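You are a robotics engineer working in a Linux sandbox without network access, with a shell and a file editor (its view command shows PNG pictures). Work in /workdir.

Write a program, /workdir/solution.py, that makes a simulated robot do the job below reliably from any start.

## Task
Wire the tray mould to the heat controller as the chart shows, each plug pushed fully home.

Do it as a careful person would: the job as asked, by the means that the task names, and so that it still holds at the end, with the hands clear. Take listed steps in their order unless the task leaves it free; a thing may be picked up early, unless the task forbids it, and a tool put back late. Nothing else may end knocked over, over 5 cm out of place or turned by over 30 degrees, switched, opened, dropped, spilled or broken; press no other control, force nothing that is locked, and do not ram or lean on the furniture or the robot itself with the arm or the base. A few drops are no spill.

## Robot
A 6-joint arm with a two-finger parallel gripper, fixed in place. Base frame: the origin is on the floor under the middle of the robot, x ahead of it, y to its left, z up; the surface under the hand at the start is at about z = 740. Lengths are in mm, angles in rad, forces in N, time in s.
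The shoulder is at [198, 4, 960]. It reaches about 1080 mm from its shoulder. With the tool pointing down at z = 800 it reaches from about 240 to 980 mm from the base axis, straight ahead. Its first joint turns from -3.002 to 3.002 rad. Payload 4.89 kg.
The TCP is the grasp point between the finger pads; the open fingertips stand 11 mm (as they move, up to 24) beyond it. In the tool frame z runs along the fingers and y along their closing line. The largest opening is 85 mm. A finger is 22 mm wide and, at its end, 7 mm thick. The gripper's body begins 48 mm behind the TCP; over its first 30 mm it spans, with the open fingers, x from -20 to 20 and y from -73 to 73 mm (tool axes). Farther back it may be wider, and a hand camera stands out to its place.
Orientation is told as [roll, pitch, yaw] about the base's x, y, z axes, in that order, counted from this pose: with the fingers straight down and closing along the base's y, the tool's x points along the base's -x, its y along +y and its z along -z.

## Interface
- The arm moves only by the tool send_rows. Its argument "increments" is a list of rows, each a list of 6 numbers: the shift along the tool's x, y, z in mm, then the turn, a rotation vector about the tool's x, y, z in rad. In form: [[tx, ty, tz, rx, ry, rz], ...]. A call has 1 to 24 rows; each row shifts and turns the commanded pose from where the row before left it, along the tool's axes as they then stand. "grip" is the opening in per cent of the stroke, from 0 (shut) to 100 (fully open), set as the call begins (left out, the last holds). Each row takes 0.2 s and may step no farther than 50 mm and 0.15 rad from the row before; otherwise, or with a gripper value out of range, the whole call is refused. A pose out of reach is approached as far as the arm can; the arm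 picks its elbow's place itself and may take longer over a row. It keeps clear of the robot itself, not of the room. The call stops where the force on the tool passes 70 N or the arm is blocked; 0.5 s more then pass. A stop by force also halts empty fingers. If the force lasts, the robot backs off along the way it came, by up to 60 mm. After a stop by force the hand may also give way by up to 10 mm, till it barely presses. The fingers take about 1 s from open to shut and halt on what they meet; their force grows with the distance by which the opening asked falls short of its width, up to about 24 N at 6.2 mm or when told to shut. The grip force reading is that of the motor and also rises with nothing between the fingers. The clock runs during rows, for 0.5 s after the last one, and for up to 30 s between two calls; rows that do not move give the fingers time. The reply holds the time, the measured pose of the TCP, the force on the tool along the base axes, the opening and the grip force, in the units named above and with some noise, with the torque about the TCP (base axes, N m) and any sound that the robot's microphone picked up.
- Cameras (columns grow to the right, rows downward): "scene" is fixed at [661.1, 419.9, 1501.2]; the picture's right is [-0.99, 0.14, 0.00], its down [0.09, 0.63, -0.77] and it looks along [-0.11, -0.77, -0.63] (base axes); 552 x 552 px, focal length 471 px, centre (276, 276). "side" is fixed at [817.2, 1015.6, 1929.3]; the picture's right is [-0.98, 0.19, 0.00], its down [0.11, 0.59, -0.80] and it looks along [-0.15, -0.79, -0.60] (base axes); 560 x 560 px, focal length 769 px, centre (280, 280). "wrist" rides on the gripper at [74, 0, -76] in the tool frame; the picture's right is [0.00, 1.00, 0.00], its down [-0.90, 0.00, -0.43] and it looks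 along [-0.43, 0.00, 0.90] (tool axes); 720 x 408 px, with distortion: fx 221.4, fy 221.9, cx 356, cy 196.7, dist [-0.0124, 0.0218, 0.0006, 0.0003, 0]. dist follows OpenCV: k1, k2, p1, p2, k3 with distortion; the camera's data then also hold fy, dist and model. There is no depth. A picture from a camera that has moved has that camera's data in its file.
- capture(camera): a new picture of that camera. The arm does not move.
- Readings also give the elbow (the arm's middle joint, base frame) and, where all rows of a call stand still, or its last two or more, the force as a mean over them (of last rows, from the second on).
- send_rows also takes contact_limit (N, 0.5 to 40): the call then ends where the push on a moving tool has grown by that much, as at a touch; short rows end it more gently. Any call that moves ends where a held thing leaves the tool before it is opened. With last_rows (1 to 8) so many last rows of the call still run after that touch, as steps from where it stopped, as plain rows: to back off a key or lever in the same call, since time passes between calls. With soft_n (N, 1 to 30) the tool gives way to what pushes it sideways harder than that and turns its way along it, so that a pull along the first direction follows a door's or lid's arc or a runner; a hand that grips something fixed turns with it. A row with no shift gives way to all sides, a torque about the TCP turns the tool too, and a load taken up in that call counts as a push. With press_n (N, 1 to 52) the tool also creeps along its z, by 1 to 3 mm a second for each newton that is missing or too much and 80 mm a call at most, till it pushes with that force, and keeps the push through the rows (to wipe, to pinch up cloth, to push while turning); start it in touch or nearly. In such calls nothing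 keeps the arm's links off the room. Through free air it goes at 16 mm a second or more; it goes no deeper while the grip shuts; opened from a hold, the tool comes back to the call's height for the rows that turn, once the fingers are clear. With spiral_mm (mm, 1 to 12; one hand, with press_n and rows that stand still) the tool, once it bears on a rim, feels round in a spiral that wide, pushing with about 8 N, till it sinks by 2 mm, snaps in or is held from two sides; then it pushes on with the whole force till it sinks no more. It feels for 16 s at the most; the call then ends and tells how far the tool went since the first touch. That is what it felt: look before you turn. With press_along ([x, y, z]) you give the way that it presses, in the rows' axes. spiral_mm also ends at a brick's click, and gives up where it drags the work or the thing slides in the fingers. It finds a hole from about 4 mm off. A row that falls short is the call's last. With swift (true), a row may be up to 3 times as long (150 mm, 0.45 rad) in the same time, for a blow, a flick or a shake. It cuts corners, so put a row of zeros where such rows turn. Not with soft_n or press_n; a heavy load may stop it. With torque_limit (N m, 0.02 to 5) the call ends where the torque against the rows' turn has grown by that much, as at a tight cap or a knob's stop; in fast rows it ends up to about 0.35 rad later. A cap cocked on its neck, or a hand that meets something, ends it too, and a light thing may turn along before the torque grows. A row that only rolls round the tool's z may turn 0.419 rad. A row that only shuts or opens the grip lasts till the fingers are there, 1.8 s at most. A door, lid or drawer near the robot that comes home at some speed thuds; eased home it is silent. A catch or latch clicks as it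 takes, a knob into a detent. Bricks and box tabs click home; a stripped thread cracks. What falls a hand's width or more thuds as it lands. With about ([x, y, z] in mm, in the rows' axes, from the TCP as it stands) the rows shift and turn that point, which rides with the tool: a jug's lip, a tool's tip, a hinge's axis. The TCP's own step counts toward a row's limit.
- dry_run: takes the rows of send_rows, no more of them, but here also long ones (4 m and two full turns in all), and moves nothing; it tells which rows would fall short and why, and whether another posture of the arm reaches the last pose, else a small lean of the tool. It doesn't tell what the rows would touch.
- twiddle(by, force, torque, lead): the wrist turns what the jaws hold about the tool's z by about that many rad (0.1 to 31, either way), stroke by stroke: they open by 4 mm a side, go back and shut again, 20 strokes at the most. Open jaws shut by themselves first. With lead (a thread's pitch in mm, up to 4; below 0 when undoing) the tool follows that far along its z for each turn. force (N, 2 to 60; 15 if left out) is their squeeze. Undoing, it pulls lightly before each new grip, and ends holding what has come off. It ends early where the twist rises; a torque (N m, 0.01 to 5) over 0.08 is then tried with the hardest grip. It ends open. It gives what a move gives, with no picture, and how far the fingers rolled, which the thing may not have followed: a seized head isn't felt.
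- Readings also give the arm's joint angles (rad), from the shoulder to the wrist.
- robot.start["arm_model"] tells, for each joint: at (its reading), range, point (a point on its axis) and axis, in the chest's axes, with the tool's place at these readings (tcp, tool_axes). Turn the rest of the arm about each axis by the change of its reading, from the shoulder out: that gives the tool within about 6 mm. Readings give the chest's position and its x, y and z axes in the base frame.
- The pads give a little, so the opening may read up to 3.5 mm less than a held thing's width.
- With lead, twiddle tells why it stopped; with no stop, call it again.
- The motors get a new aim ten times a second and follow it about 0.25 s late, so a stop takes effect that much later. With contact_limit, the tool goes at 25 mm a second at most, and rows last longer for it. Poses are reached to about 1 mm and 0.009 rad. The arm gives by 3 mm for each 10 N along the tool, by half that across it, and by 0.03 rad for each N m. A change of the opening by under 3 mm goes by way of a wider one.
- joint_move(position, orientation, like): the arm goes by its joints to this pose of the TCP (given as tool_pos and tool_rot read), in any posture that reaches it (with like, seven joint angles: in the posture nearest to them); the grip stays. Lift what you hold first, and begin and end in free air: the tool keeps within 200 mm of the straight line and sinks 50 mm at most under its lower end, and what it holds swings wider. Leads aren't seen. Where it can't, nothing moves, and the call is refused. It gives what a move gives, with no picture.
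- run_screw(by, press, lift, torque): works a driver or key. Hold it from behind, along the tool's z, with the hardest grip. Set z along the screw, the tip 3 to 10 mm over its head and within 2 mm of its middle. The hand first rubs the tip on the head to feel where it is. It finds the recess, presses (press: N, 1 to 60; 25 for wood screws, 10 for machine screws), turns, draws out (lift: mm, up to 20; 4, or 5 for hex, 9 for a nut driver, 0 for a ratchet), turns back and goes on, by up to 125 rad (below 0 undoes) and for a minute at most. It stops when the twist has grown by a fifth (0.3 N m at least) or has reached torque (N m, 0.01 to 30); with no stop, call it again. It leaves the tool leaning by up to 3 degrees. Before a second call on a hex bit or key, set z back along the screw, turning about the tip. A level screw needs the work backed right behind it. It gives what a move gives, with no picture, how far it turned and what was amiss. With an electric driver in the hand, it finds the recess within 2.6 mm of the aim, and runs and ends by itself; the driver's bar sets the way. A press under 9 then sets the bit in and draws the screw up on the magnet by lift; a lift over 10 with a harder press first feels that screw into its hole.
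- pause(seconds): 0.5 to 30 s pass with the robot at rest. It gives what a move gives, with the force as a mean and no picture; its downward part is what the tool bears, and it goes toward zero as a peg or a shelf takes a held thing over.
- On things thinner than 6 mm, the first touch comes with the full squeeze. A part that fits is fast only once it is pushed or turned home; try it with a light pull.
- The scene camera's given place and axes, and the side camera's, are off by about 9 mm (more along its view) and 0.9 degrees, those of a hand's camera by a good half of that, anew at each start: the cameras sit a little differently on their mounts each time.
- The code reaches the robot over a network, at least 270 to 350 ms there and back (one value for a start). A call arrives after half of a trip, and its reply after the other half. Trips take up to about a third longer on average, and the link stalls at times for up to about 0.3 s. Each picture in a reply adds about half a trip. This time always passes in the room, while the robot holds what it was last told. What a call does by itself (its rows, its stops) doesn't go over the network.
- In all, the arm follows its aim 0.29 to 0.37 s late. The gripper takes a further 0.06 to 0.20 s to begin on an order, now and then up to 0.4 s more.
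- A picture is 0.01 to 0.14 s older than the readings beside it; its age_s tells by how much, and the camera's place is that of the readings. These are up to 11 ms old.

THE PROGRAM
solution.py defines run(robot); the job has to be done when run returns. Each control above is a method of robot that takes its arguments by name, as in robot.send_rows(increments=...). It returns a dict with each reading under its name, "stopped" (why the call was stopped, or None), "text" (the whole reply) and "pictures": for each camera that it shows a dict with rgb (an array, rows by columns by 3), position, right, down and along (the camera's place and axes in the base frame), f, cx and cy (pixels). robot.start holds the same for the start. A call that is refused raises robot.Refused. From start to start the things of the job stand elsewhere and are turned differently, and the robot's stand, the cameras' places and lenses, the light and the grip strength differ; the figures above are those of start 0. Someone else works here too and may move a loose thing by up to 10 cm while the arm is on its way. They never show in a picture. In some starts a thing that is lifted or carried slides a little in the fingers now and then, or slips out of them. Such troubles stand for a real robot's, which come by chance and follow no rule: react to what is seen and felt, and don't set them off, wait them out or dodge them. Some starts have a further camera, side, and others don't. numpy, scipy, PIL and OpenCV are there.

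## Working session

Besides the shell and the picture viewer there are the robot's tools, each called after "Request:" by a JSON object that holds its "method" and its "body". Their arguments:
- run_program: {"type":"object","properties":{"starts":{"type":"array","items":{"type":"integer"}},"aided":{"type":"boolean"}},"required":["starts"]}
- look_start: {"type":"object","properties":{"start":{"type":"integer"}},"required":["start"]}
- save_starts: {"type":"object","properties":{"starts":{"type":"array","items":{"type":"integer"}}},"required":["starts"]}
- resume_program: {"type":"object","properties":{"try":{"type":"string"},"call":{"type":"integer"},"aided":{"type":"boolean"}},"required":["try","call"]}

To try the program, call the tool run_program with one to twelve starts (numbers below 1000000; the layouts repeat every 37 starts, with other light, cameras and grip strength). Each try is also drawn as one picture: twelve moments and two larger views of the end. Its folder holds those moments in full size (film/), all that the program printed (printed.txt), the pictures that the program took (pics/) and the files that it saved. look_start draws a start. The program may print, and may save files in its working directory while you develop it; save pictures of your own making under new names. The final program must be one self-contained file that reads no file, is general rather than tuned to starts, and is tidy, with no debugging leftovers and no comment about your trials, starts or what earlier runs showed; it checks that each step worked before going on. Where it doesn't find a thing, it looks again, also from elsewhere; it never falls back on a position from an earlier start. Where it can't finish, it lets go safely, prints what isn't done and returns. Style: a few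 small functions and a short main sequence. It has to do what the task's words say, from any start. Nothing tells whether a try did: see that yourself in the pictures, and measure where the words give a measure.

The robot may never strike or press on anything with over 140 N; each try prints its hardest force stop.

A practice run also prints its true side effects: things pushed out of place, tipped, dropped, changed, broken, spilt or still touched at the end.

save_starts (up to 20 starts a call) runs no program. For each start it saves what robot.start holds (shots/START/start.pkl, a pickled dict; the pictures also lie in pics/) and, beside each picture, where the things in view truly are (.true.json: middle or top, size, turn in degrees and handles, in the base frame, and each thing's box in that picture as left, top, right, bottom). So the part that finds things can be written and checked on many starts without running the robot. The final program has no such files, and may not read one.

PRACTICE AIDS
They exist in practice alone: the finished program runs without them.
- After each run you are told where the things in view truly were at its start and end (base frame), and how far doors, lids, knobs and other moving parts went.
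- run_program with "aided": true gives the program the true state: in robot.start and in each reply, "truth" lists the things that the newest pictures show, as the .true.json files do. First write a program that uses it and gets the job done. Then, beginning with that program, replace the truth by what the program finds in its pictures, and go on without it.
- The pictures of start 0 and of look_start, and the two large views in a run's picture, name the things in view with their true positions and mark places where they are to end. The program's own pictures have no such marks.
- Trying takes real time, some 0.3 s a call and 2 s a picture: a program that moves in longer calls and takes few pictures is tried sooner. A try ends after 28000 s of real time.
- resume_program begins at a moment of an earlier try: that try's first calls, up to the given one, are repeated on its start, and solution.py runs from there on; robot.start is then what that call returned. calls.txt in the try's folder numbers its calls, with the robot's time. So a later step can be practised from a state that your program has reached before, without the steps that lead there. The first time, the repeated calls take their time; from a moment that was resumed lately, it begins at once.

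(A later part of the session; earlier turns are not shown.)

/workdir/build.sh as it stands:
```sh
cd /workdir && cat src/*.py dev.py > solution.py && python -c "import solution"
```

Request:
{"method": "run_program", "body": {"starts": [75,1000,1001,1002,1003,1004,1005,1006,1007,1008,1009,1010], "aided": true}}

```text
start 75: the program ran to its end; ended at 59 s after 36 calls; force stops 0; side effects: none; picture: runs/017_start75/film.png
truly, at the start (base frame, mm): heater lead middle [556.0, -220.0, 745.0]; heater plug middle [763.0, -44.0, 749.0], turned -45.0 degrees; heater plug middle [345.0, -391.0, 749.0], turned 135.0 degrees; sensor lead middle [498.0, -300.0, 743.0]; sensor plug middle [707.0, -126.0, 747.0], turned -57.0 degrees; sensor plug middle [327.0, -512.0, 746.0], turned 147.0 degrees; heater lead middle [412.0, -347.0, 744.0]; heater plug middle [599.0, -146.0, 749.0], turned -45.0 degrees; heater plug middle [232.0, -554.0, 749.0], turned 142.0 degrees; sensor lead middle [658.0, -356.0, 743.0]; sensor plug middle [848.0, -159.0, 746.0], turned -42.0 degrees; sensor plug middle [474.0, -560.0, 750.0], turned 139.0 degrees; heater lead middle [492.0, -384.0, 744.0]; heater plug middle [679.0, -184.0, 749.0], turned -43.0 degrees; heater plug middle [304.0, -585.0, 749.0], turned 137.0 degrees; sensor lead middle [613.0, -423.0, 744.0]
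truly, at the end (base frame, mm): heater lead middle [556.0, -220.0, 745.0]; heater plug middle [763.0, -44.0, 749.0], turned -45.0 degrees; heater plug middle [345.0, -391.0, 749.0], turned 135.0 degrees; sensor lead middle [498.0, -300.0, 743.0]; sensor plug middle [707.0, -126.0, 747.0], turned -57.0 degrees; sensor plug middle [327.0, -512.0, 746.0], turned 147.0 degrees; heater lead middle [412.0, -347.0, 744.0]; heater plug middle [599.0, -146.0, 749.0], turned -45.0 degrees; heater plug middle [232.0, -554.0, 749.0], turned 142.0 degrees; sensor lead middle [658.0, -356.0, 743.0]; sensor plug middle [848.0, -159.0, 746.0], turned -42.0 degrees; sensor plug middle [474.0, -560.0, 750.0], turned 139.0 degrees; heater lead middle [492.0, -384.0, 744.0]; heater plug middle [679.0, -184.0, 749.0], turned -43.0 degrees; heater plug middle [304.0, -585.0, 749.0], turned 137.0 degrees; sensor lead middle [613.0, -423.0, 744.0]
The wiring is not done: test only: H1HB S1SB H2HC S2SC H3HA S3SA [ -0.1 304.1].

start 1000: the program ran to its end; ended at 66 s after 39 calls; force stops 0; side effects: none; picture: runs/017_start1000/film.png
truly, at the start (base frame, mm): heater lead middle [556.0, -220.0, 745.0]; heater plug middle [763.0, -44.0, 749.0], turned -45.0 degrees; heater plug middle [345.0, -391.0, 749.0], turned 135.0 degrees; sensor lead middle [498.0, -300.0, 743.0]; sensor plug middle [707.0, -126.0, 747.0], turned -57.0 degrees; sensor plug middle [327.0, -512.0, 746.0], turned 147.0 degrees; heater lead middle [412.0, -347.0, 744.0]; heater plug middle [599.0, -146.0, 749.0], turned -45.0 degrees; heater plug middle [232.0, -554.0, 749.0], turned 142.0 degrees; sensor lead middle [658.0, -356.0, 743.0]; sensor plug middle [848.0, -159.0, 746.0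], turned -42.0 degrees; sensor plug middle [474.0, -560.0, 750.0], turned 139.0 degrees; heater lead middle [492.0, -384.0, 744.0]; heater plug middle [679.0, -184.0, 749.0], turned -43.0 degrees; heater plug middle [304.0, -585.0, 749.0], turned 137.0 degrees; sensor lead middle [613.0, -423.0, 744.0]
truly, at the end (base frame, mm): heater lead middle [556.0, -220.0, 745.0]; heater plug middle [763.0, -44.0, 749.0], turned -45.0 degrees; heater plug middle [345.0, -391.0, 749.0], turned 135.0 degrees; sensor lead middle [498.0, -300.0, 743.0]; sensor plug middle [707.0, -126.0, 747.0], turned -57.0 degrees; sensor plug middle [327.0, -512.0, 746.0], turned 147.0 degrees; heater lead middle [412.0, -347.0, 744.0]; heater plug middle [599.0, -146.0, 749.0], turned -45.0 degrees; heater plug middle [232.0, -554.0, 749.0], turned 142.0 degrees; sensor lead middle [658.0, -356.0, 743.0]; sensor plug middle [848.0, -159.0, 746.0], turned -42.0 degrees; sensor plug middle [474.0, -560.0, 750.0], turned 139.0 degrees; heater lead middle [492.0, -384.0, 744.0]; heater plug middle [679.0, -184.0, 749.0], turned -43.0 degrees; heater plug middle [304.0, -585.0, 749.0], turned 137.0 degrees; sensor lead middle [613.0, -423.0, 744.0]
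The wiring is not done: test only: H1HB S1SB H2HC S2SC H3HA S3SA [ -0.  304.1].

start 1001: the program ran to its end; ended at 59 s after 36 calls; force stops 0; side effects: none; picture: runs/017_start1001/film.png
truly, at the start (base frame, mm): heater lead middle [540.0, 32.0, 744.0]; heater plug middle [541.0, 306.0, 749.0], turned 0.0 degrees; heater plug middle [539.0, -243.0, 749.0], turned 180.0 degrees; sensor lead middle [609.0, 247.0, 743.0]; sensor plug middle [628.0, 520.0, 746.0], turned -4.0 degrees; sensor plug middle [590.0, -27.0, 746.0], turned 176.0 degrees; heater lead middle [645.0, 119.0, 744.0]; heater plug middle [649.0, 393.0, 749.0], turned -1.0 degrees; heater plug middle [640.0, -156.0, 749.0], turned 179.0 degrees; sensor lead middle [682.0, 192.0, 743.0]; sensor plug middle [682.0, 466.0, 746.0], turned 0.0 degrees; sensor plug middle [682.0, -82.0, 746.0], turned -180.0 degrees; heater lead middle [762.0, 51.0, 744.0]; heater plug middle [736.0, 324.0, 749.0], turned 5.0 degrees; heater plug middle [785.0, -222.0, 749.0], turned -177.0 degrees; sensor lead middle [767.0, 253.0, 744.0]
truly, at the end (base frame, mm): heater lead middle [540.0, 32.0, 744.0]; heater plug middle [541.0, 306.0, 749.0], turned 0.0 degrees; heater plug middle [539.0, -243.0, 749.0], turned 180.0 degrees; sensor lead middle [609.0, 247.0, 743.0]; sensor plug middle [628.0, 520.0, 746.0], turned -4.0 degrees; sensor plug middle [590.0, -27.0, 746.0], turned 176.0 degrees; heater lead middle [645.0, 119.0, 744.0]; heater plug middle [649.0, 393.0, 749.0], turned -1.0 degrees; heater plug middle [640.0, -156.0, 749.0], turned 179.0 degrees; sensor lead middle [682.0, 192.0, 743.0]; sensor plug middle [682.0, 466.0, 746.0], turned 0.0 degrees; sensor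 plug middle [682.0, -82.0, 746.0], turned -180.0 degrees; heater lead middle [762.0, 51.0, 744.0]; heater plug middle [736.0, 324.0, 749.0], turned 5.0 degrees; heater plug middle [785.0, -222.0, 749.0], turned -177.0 degrees; sensor lead middle [767.0, 253.0, 744.0]
The wiring is not done: test only: H1HB S1SB H2HC S2SC H3HA S3SA [  0. 304.].

start 1002: the program ran to its end; ended at 65 s after 38 calls; force stops 0; side effects: none; picture: runs/017_start1002/film.png
truly, at the start (base frame, mm): heater lead middle [486.0, -244.0, 744.0]; heater plug middle [684.0, -54.0, 749.0], turned -46.0 degrees; heater plug middle [289.0, -435.0, 749.0], turned 134.0 degrees; sensor lead middle [463.0, -345.0, 743.0]; sensor plug middle [638.0, -134.0, 746.0], turned -39.0 degrees; sensor plug middle [289.0, -557.0, 746.0], turned 143.0 degrees; heater lead middle [558.0, -284.0, 744.0]; heater plug middle [749.0, -87.0, 749.0], turned -43.0 degrees; heater plug middle [371.0, -484.0, 749.0], turned 139.0 degrees; sensor lead middle [583.0, -311.0, 743.0]; sensor plug middle [776.0, -118.0, 746.0], turned -45.0 degrees; sensor plug middle [389.0, -505.0, 746.0], turned 135.0 degrees; heater lead middle [601.0, -356.0, 744.0]; heater plug middle [791.0, -158.0, 749.0], turned -44.0 degrees; heater plug middle [411.0, -554.0, 749.0], turned 136.0 degrees; sensor lead middle [642.0, -382.0, 743.0]
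truly, at the end (base frame, mm): heater lead middle [486.0, -244.0, 744.0]; heater plug middle [684.0, -54.0, 749.0], turned -46.0 degrees; heater plug middle [289.0, -435.0, 749.0], turned 134.0 degrees; sensor lead middle [463.0, -345.0, 743.0]; sensor plug middle [638.0, -134.0, 746.0], turned -39.0 degrees; sensor plug middle [289.0, -557.0, 746.0], turned 143.0 degrees; heater lead middle [558.0, -284.0, 744.0]; heater plug middle [749.0, -87.0, 749.0], turned -43.0 degrees; heater plug middle [371.0, -484.0, 749.0], turned 139.0 degrees; sensor lead middle [583.0, -311.0, 743.0]; sensor plug middle [776.0, -118.0, 746.0], turned -45.0 degrees; sensor plug middle [389.0, -505.0, 746.0], turned 135.0 degrees; heater lead middle [601.0, -356.0, 744.0]; heater plug middle [791.0, -158.0, 749.0], turned -44.0 degrees; heater plug middle [411.0, -554.0, 749.0], turned 136.0 degrees; sensor lead middle [642.0, -382.0, 743.0]
The wiring is not done: test only: H1HB S1SB H2HC S2SC H3HA S3SA [  0. 304.].

start 1003: the program ran to its end; ended at 59 s after 36 calls; force stops 0; side effects: none; picture: runs/017_start1003/film.png
truly, at the start (base frame, mm): heater lead middle [475.0, -367.0, 744.0]; heater plug middle [674.0, -177.0, 749.0], turned -46.0 degrees; heater plug middle [277.0, -556.0, 749.0], turned 134.0 degrees; sensor lead middle [563.0, -362.0, 743.0]; sensor plug middle [757.0, -168.0, 746.0], turned -45.0 degrees; sensor plug middle [369.0, -556.0, 746.0], turned 135.0 degrees; heater lead middle [576.0, -421.0, 744.0]; heater plug middle [761.0, -218.0, 749.0], turned -42.0 degrees; heater plug middle [389.0, -622.0, 749.0], turned 137.0 degrees; sensor lead middle [543.0, -503.0, 743.0]; sensor plug middle [740.0, -312.0, 746.0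], turned -47.0 degrees; sensor plug middle [339.0, -684.0, 746.0], turned 121.0 degrees; heater lead middle [631.0, -448.0, 744.0]; heater plug middle [826.0, -255.0, 749.0], turned -45.0 degrees; heater plug middle [436.0, -641.0, 749.0], turned 135.0 degrees; sensor lead middle [675.0, -487.0, 743.0]
truly, at the end (base frame, mm): heater lead middle [475.0, -367.0, 744.0]; heater plug middle [674.0, -177.0, 749.0], turned -46.0 degrees; heater plug middle [277.0, -556.0, 749.0], turned 134.0 degrees; sensor lead middle [563.0, -362.0, 743.0]; sensor plug middle [757.0, -168.0, 746.0], turned -45.0 degrees; sensor plug middle [369.0, -556.0, 746.0], turned 135.0 degrees; heater lead middle [576.0, -421.0, 744.0]; heater plug middle [761.0, -218.0, 749.0], turned -42.0 degrees; heater plug middle [389.0, -622.0, 749.0], turned 137.0 degrees; sensor lead middle [543.0, -503.0, 743.0]; sensor plug middle [740.0, -312.0, 746.0], turned -47.0 degrees; sensor plug middle [339.0, -684.0, 746.0], turned 121.0 degrees; heater lead middle [631.0, -448.0, 744.0]; heater plug middle [826.0, -255.0, 749.0], turned -45.0 degrees; heater plug middle [436.0, -641.0, 749.0], turned 135.0 degrees; sensor lead middle [675.0, -487.0, 743.0]
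The wiring is not done: test only: H1HB S1SB H2HC S2SC H3HA S3SA [  0. 304.].

start 1004: the program ran to its end; ended at 61 s after 38 calls; force stops 0; side effects: none; picture: runs/017_start1004/film.png
truly, at the start (base frame, mm): heater lead middle [601.0, -215.0, 744.0]; heater plug middle [809.0, -36.0, 749.0], turned -49.0 degrees; heater plug middle [393.0, -394.0, 749.0], turned 131.0 degrees; sensor lead middle [704.0, -202.0, 743.0]; sensor plug middle [922.0, -37.0, 746.0], turned -53.0 degrees; sensor plug middle [486.0, -367.0, 746.0], turned 127.0 degrees; heater lead middle [570.0, -343.0, 745.0]; heater plug middle [760.0, -145.0, 749.0], turned -44.0 degrees; heater plug middle [380.0, -541.0, 749.0], turned 136.0 degrees; sensor lead middle [653.0, -311.0, 743.0]; sensor plug middle [847.0, -117.0, 746.0], turned -45.0 degrees; sensor plug middle [460.0, -505.0, 746.0], turned 135.0 degrees; heater lead middle [688.0, -380.0, 744.0]; heater plug middle [899.0, -204.0, 749.0], turned -50.0 degrees; heater plug middle [478.0, -556.0, 749.0], turned 130.0 degrees; sensor lead middle [772.0, -347.0, 743.0]
truly, at the end (base frame, mm): heater lead middle [601.0, -215.0, 744.0]; heater plug middle [809.0, -36.0, 749.0], turned -49.0 degrees; heater plug middle [393.0, -394.0, 749.0], turned 131.0 degrees; sensor lead middle [704.0, -202.0, 743.0]; sensor plug middle [922.0, -37.0, 746.0], turned -53.0 degrees; sensor plug middle [486.0, -367.0, 746.0], turned 127.0 degrees; heater lead middle [570.0, -343.0, 745.0]; heater plug middle [760.0, -145.0, 749.0], turned -44.0 degrees; heater plug middle [380.0, -541.0, 749.0], turned 136.0 degrees; sensor lead middle [653.0, -311.0, 743.0]; sensor plug middle [847.0, -117.0, 746.0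], turned -45.0 degrees; sensor plug middle [460.0, -505.0, 746.0], turned 135.0 degrees; heater lead middle [688.0, -380.0, 744.0]; heater plug middle [899.0, -204.0, 749.0], turned -50.0 degrees; heater plug middle [478.0, -556.0, 749.0], turned 130.0 degrees; sensor lead middle [772.0, -347.0, 743.0]
The wiring is not done: test only: H1HB S1SB H2HC S2SC H3HA S3SA [  0.1 304. ].

start 1005: the program ran to its end; ended at 61 s after 36 calls; force stops 0; side effects: none; picture: runs/017_start1005/film.png
truly, at the start (base frame, mm): heater lead middle [524.0, -341.0, 744.0]; heater plug middle [703.0, -133.0, 749.0], turned -41.0 degrees; heater plug middle [346.0, -549.0, 749.0], turned 139.0 degrees; sensor lead middle [614.0, -311.0, 743.0]; sensor plug middle [813.0, -122.0, 746.0], turned -47.0 degrees; sensor plug middle [415.0, -499.0, 746.0], turned 133.0 degrees; heater lead middle [568.0, -426.0, 744.0]; heater plug middle [748.0, -219.0, 749.0], turned -41.0 degrees; heater plug middle [388.0, -633.0, 749.0], turned 139.0 degrees; sensor lead middle [699.0, -390.0, 743.0]; sensor plug middle [905.0, -214.0, 746.0], turned -45.0 degrees; sensor plug middle [480.0, -552.0, 746.0], turned 129.0 degrees; heater lead middle [644.0, -479.0, 745.0]; heater plug middle [811.0, -265.0, 749.0], turned -29.0 degrees; heater plug middle [451.0, -672.0, 749.0], turned 139.0 degrees; sensor lead middle [612.0, -555.0, 743.0]
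truly, at the end (base frame, mm): heater lead middle [524.0, -341.0, 744.0]; heater plug middle [703.0, -133.0, 749.0], turned -41.0 degrees; heater plug middle [346.0, -549.0, 749.0], turned 139.0 degrees; sensor lead middle [614.0, -311.0, 743.0]; sensor plug middle [813.0, -122.0, 746.0], turned -47.0 degrees; sensor plug middle [415.0, -499.0, 746.0], turned 133.0 degrees; heater lead middle [568.0, -426.0, 744.0]; heater plug middle [748.0, -219.0, 749.0], turned -41.0 degrees; heater plug middle [388.0, -633.0, 749.0], turned 139.0 degrees; sensor lead middle [699.0, -390.0, 743.0]; sensor plug middle [905.0, -214.0, 746.0], turned -45.0 degrees; sensor plug middle [480.0, -552.0, 746.0], turned 129.0 degrees; heater lead middle [644.0, -479.0, 745.0]; heater plug middle [811.0, -265.0, 749.0], turned -29.0 degrees; heater plug middle [451.0, -672.0, 749.0], turned 139.0 degrees; sensor lead middle [612.0, -555.0, 743.0]
The wiring is not done: test only: H1HB S1SB H2HC S2SC H3HA S3SA [  0.2 304. ].

start 1006: the program ran to its end; ended at 69 s after 39 calls; force stops 0; side effects: none; picture: runs/017_start1006/film.png
truly, at the start (base frame, mm): heater lead middle [331.0, 408.0, 744.0]; heater plug middle [122.0, 585.0, 749.0], turned 50.0 degrees; heater plug middle [541.0, 231.0, 749.0], turned -130.0 degrees; sensor lead middle [256.0, 528.0, 743.0]; sensor plug middle [62.0, 721.0, 746.0], turned 45.0 degrees; sensor plug middle [450.0, 334.0, 746.0], turned -135.0 degrees; heater lead middle [288.0, 584.0, 744.0]; heater plug middle [108.0, 792.0, 749.0], turned 41.0 degrees; heater plug middle [467.0, 377.0, 749.0], turned -139.0 degrees; sensor lead middle [382.0, 504.0, 744.0]; sensor plug middle [184.0, 693.0, 749.0], turned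 51.0 degrees; sensor plug middle [571.0, 306.0, 746.0], turned -136.0 degrees; heater lead middle [379.0, 586.0, 744.0]; heater plug middle [186.0, 782.0, 749.0], turned 45.0 degrees; heater plug middle [572.0, 391.0, 749.0], turned -135.0 degrees; sensor lead middle [394.0, 635.0, 743.0]
truly, at the end (base frame, mm): heater lead middle [331.0, 408.0, 744.0]; heater plug middle [122.0, 585.0, 749.0], turned 50.0 degrees; heater plug middle [541.0, 231.0, 749.0], turned -130.0 degrees; sensor lead middle [256.0, 528.0, 743.0]; sensor plug middle [62.0, 721.0, 746.0], turned 45.0 degrees; sensor plug middle [450.0, 334.0, 746.0], turned -135.0 degrees; heater lead middle [288.0, 584.0, 744.0]; heater plug middle [108.0, 792.0, 749.0], turned 41.0 degrees; heater plug middle [467.0, 377.0, 749.0], turned -139.0 degrees; sensor lead middle [382.0, 504.0, 744.0]; sensor plug middle [184.0, 693.0, 749.0], turned 51.0 degrees; sensor plug middle [571.0, 306.0, 746.0], turned -136.0 degrees; heater lead middle [379.0, 586.0, 744.0]; heater plug middle [186.0, 782.0, 749.0], turned 45.0 degrees; heater plug middle [572.0, 391.0, 749.0], turned -135.0 degrees; sensor lead middle [394.0, 635.0, 743.0]
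The wiring is not done: test only: H1HB S1SB H2HC S2SC H3HA S3SA [ -0.  304.1].

start 1007: the program ran to its end; ended at 65 s after 36 calls; force stops 0; side effects: none; picture: runs/017_start1007/film.png
truly, at the start (base frame, mm): heater lead middle [302.0, 469.0, 744.0]; heater plug middle [106.0, 662.0, 749.0], turned 45.0 degrees; heater plug middle [497.0, 276.0, 749.0], turned -135.0 degrees; sensor lead middle [247.0, 593.0, 743.0]; sensor plug middle [46.0, 780.0, 746.0], turned 47.0 degrees; sensor plug middle [438.0, 398.0, 746.0], turned -140.0 degrees; heater lead middle [325.0, 569.0, 744.0]; heater plug middle [128.0, 760.0, 749.0], turned 44.0 degrees; heater plug middle [515.0, 373.0, 749.0], turned -145.0 degrees; sensor lead middle [436.0, 559.0, 743.0]; sensor plug middle [222.0, 724.0, 746.0], turned 42.0 degrees; sensor plug middle [651.0, 392.0, 746.0], turned -136.0 degrees; heater lead middle [417.0, 556.0, 745.0]; heater plug middle [258.0, 774.0, 749.0], turned 46.0 degrees; heater plug middle [591.0, 351.0, 749.0], turned -129.0 degrees; sensor lead middle [430.0, 673.0, 743.0]
truly, at the end (base frame, mm): heater lead middle [302.0, 469.0, 744.0]; heater plug middle [106.0, 662.0, 749.0], turned 45.0 degrees; heater plug middle [497.0, 276.0, 749.0], turned -135.0 degrees; sensor lead middle [247.0, 593.0, 743.0]; sensor plug middle [46.0, 780.0, 746.0], turned 47.0 degrees; sensor plug middle [438.0, 398.0, 746.0], turned -140.0 degrees; heater lead middle [325.0, 569.0, 744.0]; heater plug middle [128.0, 760.0, 749.0], turned 44.0 degrees; heater plug middle [515.0, 373.0, 749.0], turned -145.0 degrees; sensor lead middle [436.0, 559.0, 743.0]; sensor plug middle [222.0, 724.0, 746.0], turned 42.0 degrees;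 sensor plug middle [651.0, 392.0, 746.0], turned -136.0 degrees; heater lead middle [417.0, 556.0, 745.0]; heater plug middle [258.0, 774.0, 749.0], turned 46.0 degrees; heater plug middle [591.0, 351.0, 749.0], turned -129.0 degrees; sensor lead middle [430.0, 673.0, 743.0]
The wiring is not done: test only: H1HB S1SB H2HC S2SC H3HA S3SA [  0. 304.].

start 1008: the program ran to its end; ended at 63 s after 39 calls; force stops 0; side effects: none; picture: runs/017_start1008/film.png
truly, at the start (base frame, mm): heater lead middle [450.0, -361.0, 744.0]; heater plug middle [626.0, -151.0, 749.0], turned -40.0 degrees; heater plug middle [273.0, -571.0, 749.0], turned 140.0 degrees; sensor lead middle [572.0, -281.0, 743.0]; sensor plug middle [762.0, -83.0, 746.0], turned -44.0 degrees; sensor plug middle [382.0, -478.0, 746.0], turned 136.0 degrees; heater lead middle [638.0, -322.0, 744.0]; heater plug middle [847.0, -144.0, 749.0], turned -50.0 degrees; heater plug middle [429.0, -500.0, 749.0], turned 130.0 degrees; sensor lead middle [519.0, -473.0, 743.0]; sensor plug middle [719.0, -286.0, 746.0], turned -47.0 degrees; sensor plug middle [327.0, -669.0, 746.0], turned 137.0 degrees; heater lead middle [616.0, -488.0, 745.0]; heater plug middle [776.0, -268.0, 749.0], turned -39.0 degrees; heater plug middle [421.0, -676.0, 749.0], turned 125.0 degrees; sensor lead middle [670.0, -405.0, 743.0]
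truly, at the end (base frame, mm): heater lead middle [450.0, -361.0, 744.0]; heater plug middle [626.0, -151.0, 749.0], turned -40.0 degrees; heater plug middle [273.0, -571.0, 749.0], turned 140.0 degrees; sensor lead middle [572.0, -281.0, 743.0]; sensor plug middle [762.0, -83.0, 746.0], turned -44.0 degrees; sensor plug middle [382.0, -478.0, 746.0], turned 136.0 degrees; heater lead middle [638.0, -322.0, 744.0]; heater plug middle [847.0, -144.0, 749.0], turned -50.0 degrees; heater plug middle [429.0, -500.0, 749.0], turned 130.0 degrees; sensor lead middle [519.0, -473.0, 743.0]; sensor plug middle [719.0, -286.0, 746.0], turned -47.0 degrees; sensor plug middle [327.0, -669.0, 746.0], turned 137.0 degrees; heater lead middle [616.0, -488.0, 745.0]; heater plug middle [776.0, -268.0, 749.0], turned -39.0 degrees; heater plug middle [421.0, -676.0, 749.0], turned 125.0 degrees; sensor lead middle [670.0, -405.0, 743.0]
The wiring is not done: test only: H1HB S1SB H2HC S2SC H3HA S3SA [  0.2 304. ].

start 1009: the program ran to its end; ended at 63 s after 36 calls; force stops 0; side effects: none; picture: runs/017_start1009/film.png
truly, at the start (base frame, mm): heater lead middle [547.0, -219.0, 744.0]; heater plug middle [745.0, -29.0, 749.0], turned -46.0 degrees; heater plug middle [349.0, -409.0, 749.0], turned 134.0 degrees; sensor lead middle [598.0, -256.0, 743.0]; sensor plug middle [792.0, -62.0, 746.0], turned -45.0 degrees; sensor plug middle [404.0, -450.0, 746.0], turned 135.0 degrees; heater lead middle [694.0, -237.0, 746.0]; heater plug middle [939.0, -114.0, 749.0], turned -61.0 degrees; heater plug middle [441.0, -342.0, 749.0], turned 110.0 degrees; sensor lead middle [652.0, -312.0, 743.0]; sensor plug middle [846.0, -119.0, 746.0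], turned -45.0 degrees; sensor plug middle [459.0, -506.0, 746.0], turned 135.0 degrees; heater lead middle [554.0, -401.0, 745.0]; heater plug middle [786.0, -256.0, 749.0], turned -54.0 degrees; heater plug middle [325.0, -551.0, 749.0], turned 127.0 degrees; sensor lead middle [683.0, -415.0, 743.0]
truly, at the end (base frame, mm): heater lead middle [547.0, -219.0, 744.0]; heater plug middle [745.0, -29.0, 749.0], turned -46.0 degrees; heater plug middle [349.0, -409.0, 749.0], turned 134.0 degrees; sensor lead middle [598.0, -256.0, 743.0]; sensor plug middle [792.0, -62.0, 746.0], turned -45.0 degrees; sensor plug middle [404.0, -450.0, 746.0], turned 135.0 degrees; heater lead middle [694.0, -237.0, 746.0]; heater plug middle [939.0, -114.0, 749.0], turned -61.0 degrees; heater plug middle [441.0, -342.0, 749.0], turned 110.0 degrees; sensor lead middle [652.0, -312.0, 743.0]; sensor plug middle [846.0, -119.0, 746.0], turned -45.0 degrees; sensor plug middle [459.0, -506.0, 746.0], turned 135.0 degrees; heater lead middle [554.0, -401.0, 745.0]; heater plug middle [786.0, -256.0, 749.0], turned -54.0 degrees; heater plug middle [325.0, -551.0, 749.0], turned 127.0 degrees; sensor lead middle [683.0, -415.0, 743.0]
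The wiring is not done: test only: H1HB S1SB H2HC S2SC H3HA S3SA [  0.1 304. ].

start 1010: the program ran to its end; ended at 62 s after 38 calls; force stops 0; side effects: none; picture: runs/017_start1010/film.png
truly, at the start (base frame, mm): heater lead middle [535.0, -184.0, 744.0]; heater plug middle [725.0, 14.0, 749.0], turned -44.0 degrees; heater plug middle [345.0, -382.0, 749.0], turned 136.0 degrees; sensor lead middle [598.0, -185.0, 743.0]; sensor plug middle [792.0, 8.0, 746.0], turned -45.0 degrees; sensor plug middle [404.0, -379.0, 746.0], turned 135.0 degrees; heater lead middle [569.0, -281.0, 744.0]; heater plug middle [750.0, -76.0, 749.0], turned -41.0 degrees; heater plug middle [387.0, -487.0, 749.0], turned 139.0 degrees; sensor lead middle [653.0, -241.0, 743.0]; sensor plug middle [847.0, -47.0, 746.0], turned -45.0 degrees; sensor plug middle [460.0, -434.0, 746.0], turned 135.0 degrees; heater lead middle [598.0, -339.0, 744.0]; heater plug middle [794.0, -147.0, 749.0], turned -46.0 degrees; heater plug middle [402.0, -531.0, 749.0], turned 134.0 degrees; sensor lead middle [699.0, -322.0, 743.0]
truly, at the end (base frame, mm): heater lead middle [535.0, -184.0, 744.0]; heater plug middle [725.0, 14.0, 749.0], turned -44.0 degrees; heater plug middle [345.0, -382.0, 749.0], turned 136.0 degrees; sensor lead middle [598.0, -185.0, 743.0]; sensor plug middle [792.0, 8.0, 746.0], turned -45.0 degrees; sensor plug middle [404.0, -379.0, 746.0], turned 135.0 degrees; heater lead middle [569.0, -281.0, 744.0]; heater plug middle [750.0, -76.0, 749.0], turned -41.0 degrees; heater plug middle [387.0, -487.0, 749.0], turned 139.0 degrees; sensor lead middle [653.0, -241.0, 743.0]; sensor plug middle [847.0, -47.0, 746.0], turned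 -45.0 degrees; sensor plug middle [460.0, -434.0, 746.0], turned 135.0 degrees; heater lead middle [598.0, -339.0, 744.0]; heater plug middle [794.0, -147.0, 749.0], turned -46.0 degrees; heater plug middle [402.0, -531.0, 749.0], turned 134.0 degrees; sensor lead middle [699.0, -322.0, 743.0]
The wiring is not done: test only: H1HB S1SB H2HC S2SC H3HA S3SA [ -0.2 304.1].
```

```bash
cd /workdir && sh build.sh && df -h /workdir | tail -1
```

```text
/dev/vda        252G  4.5G   77G   6% /
```

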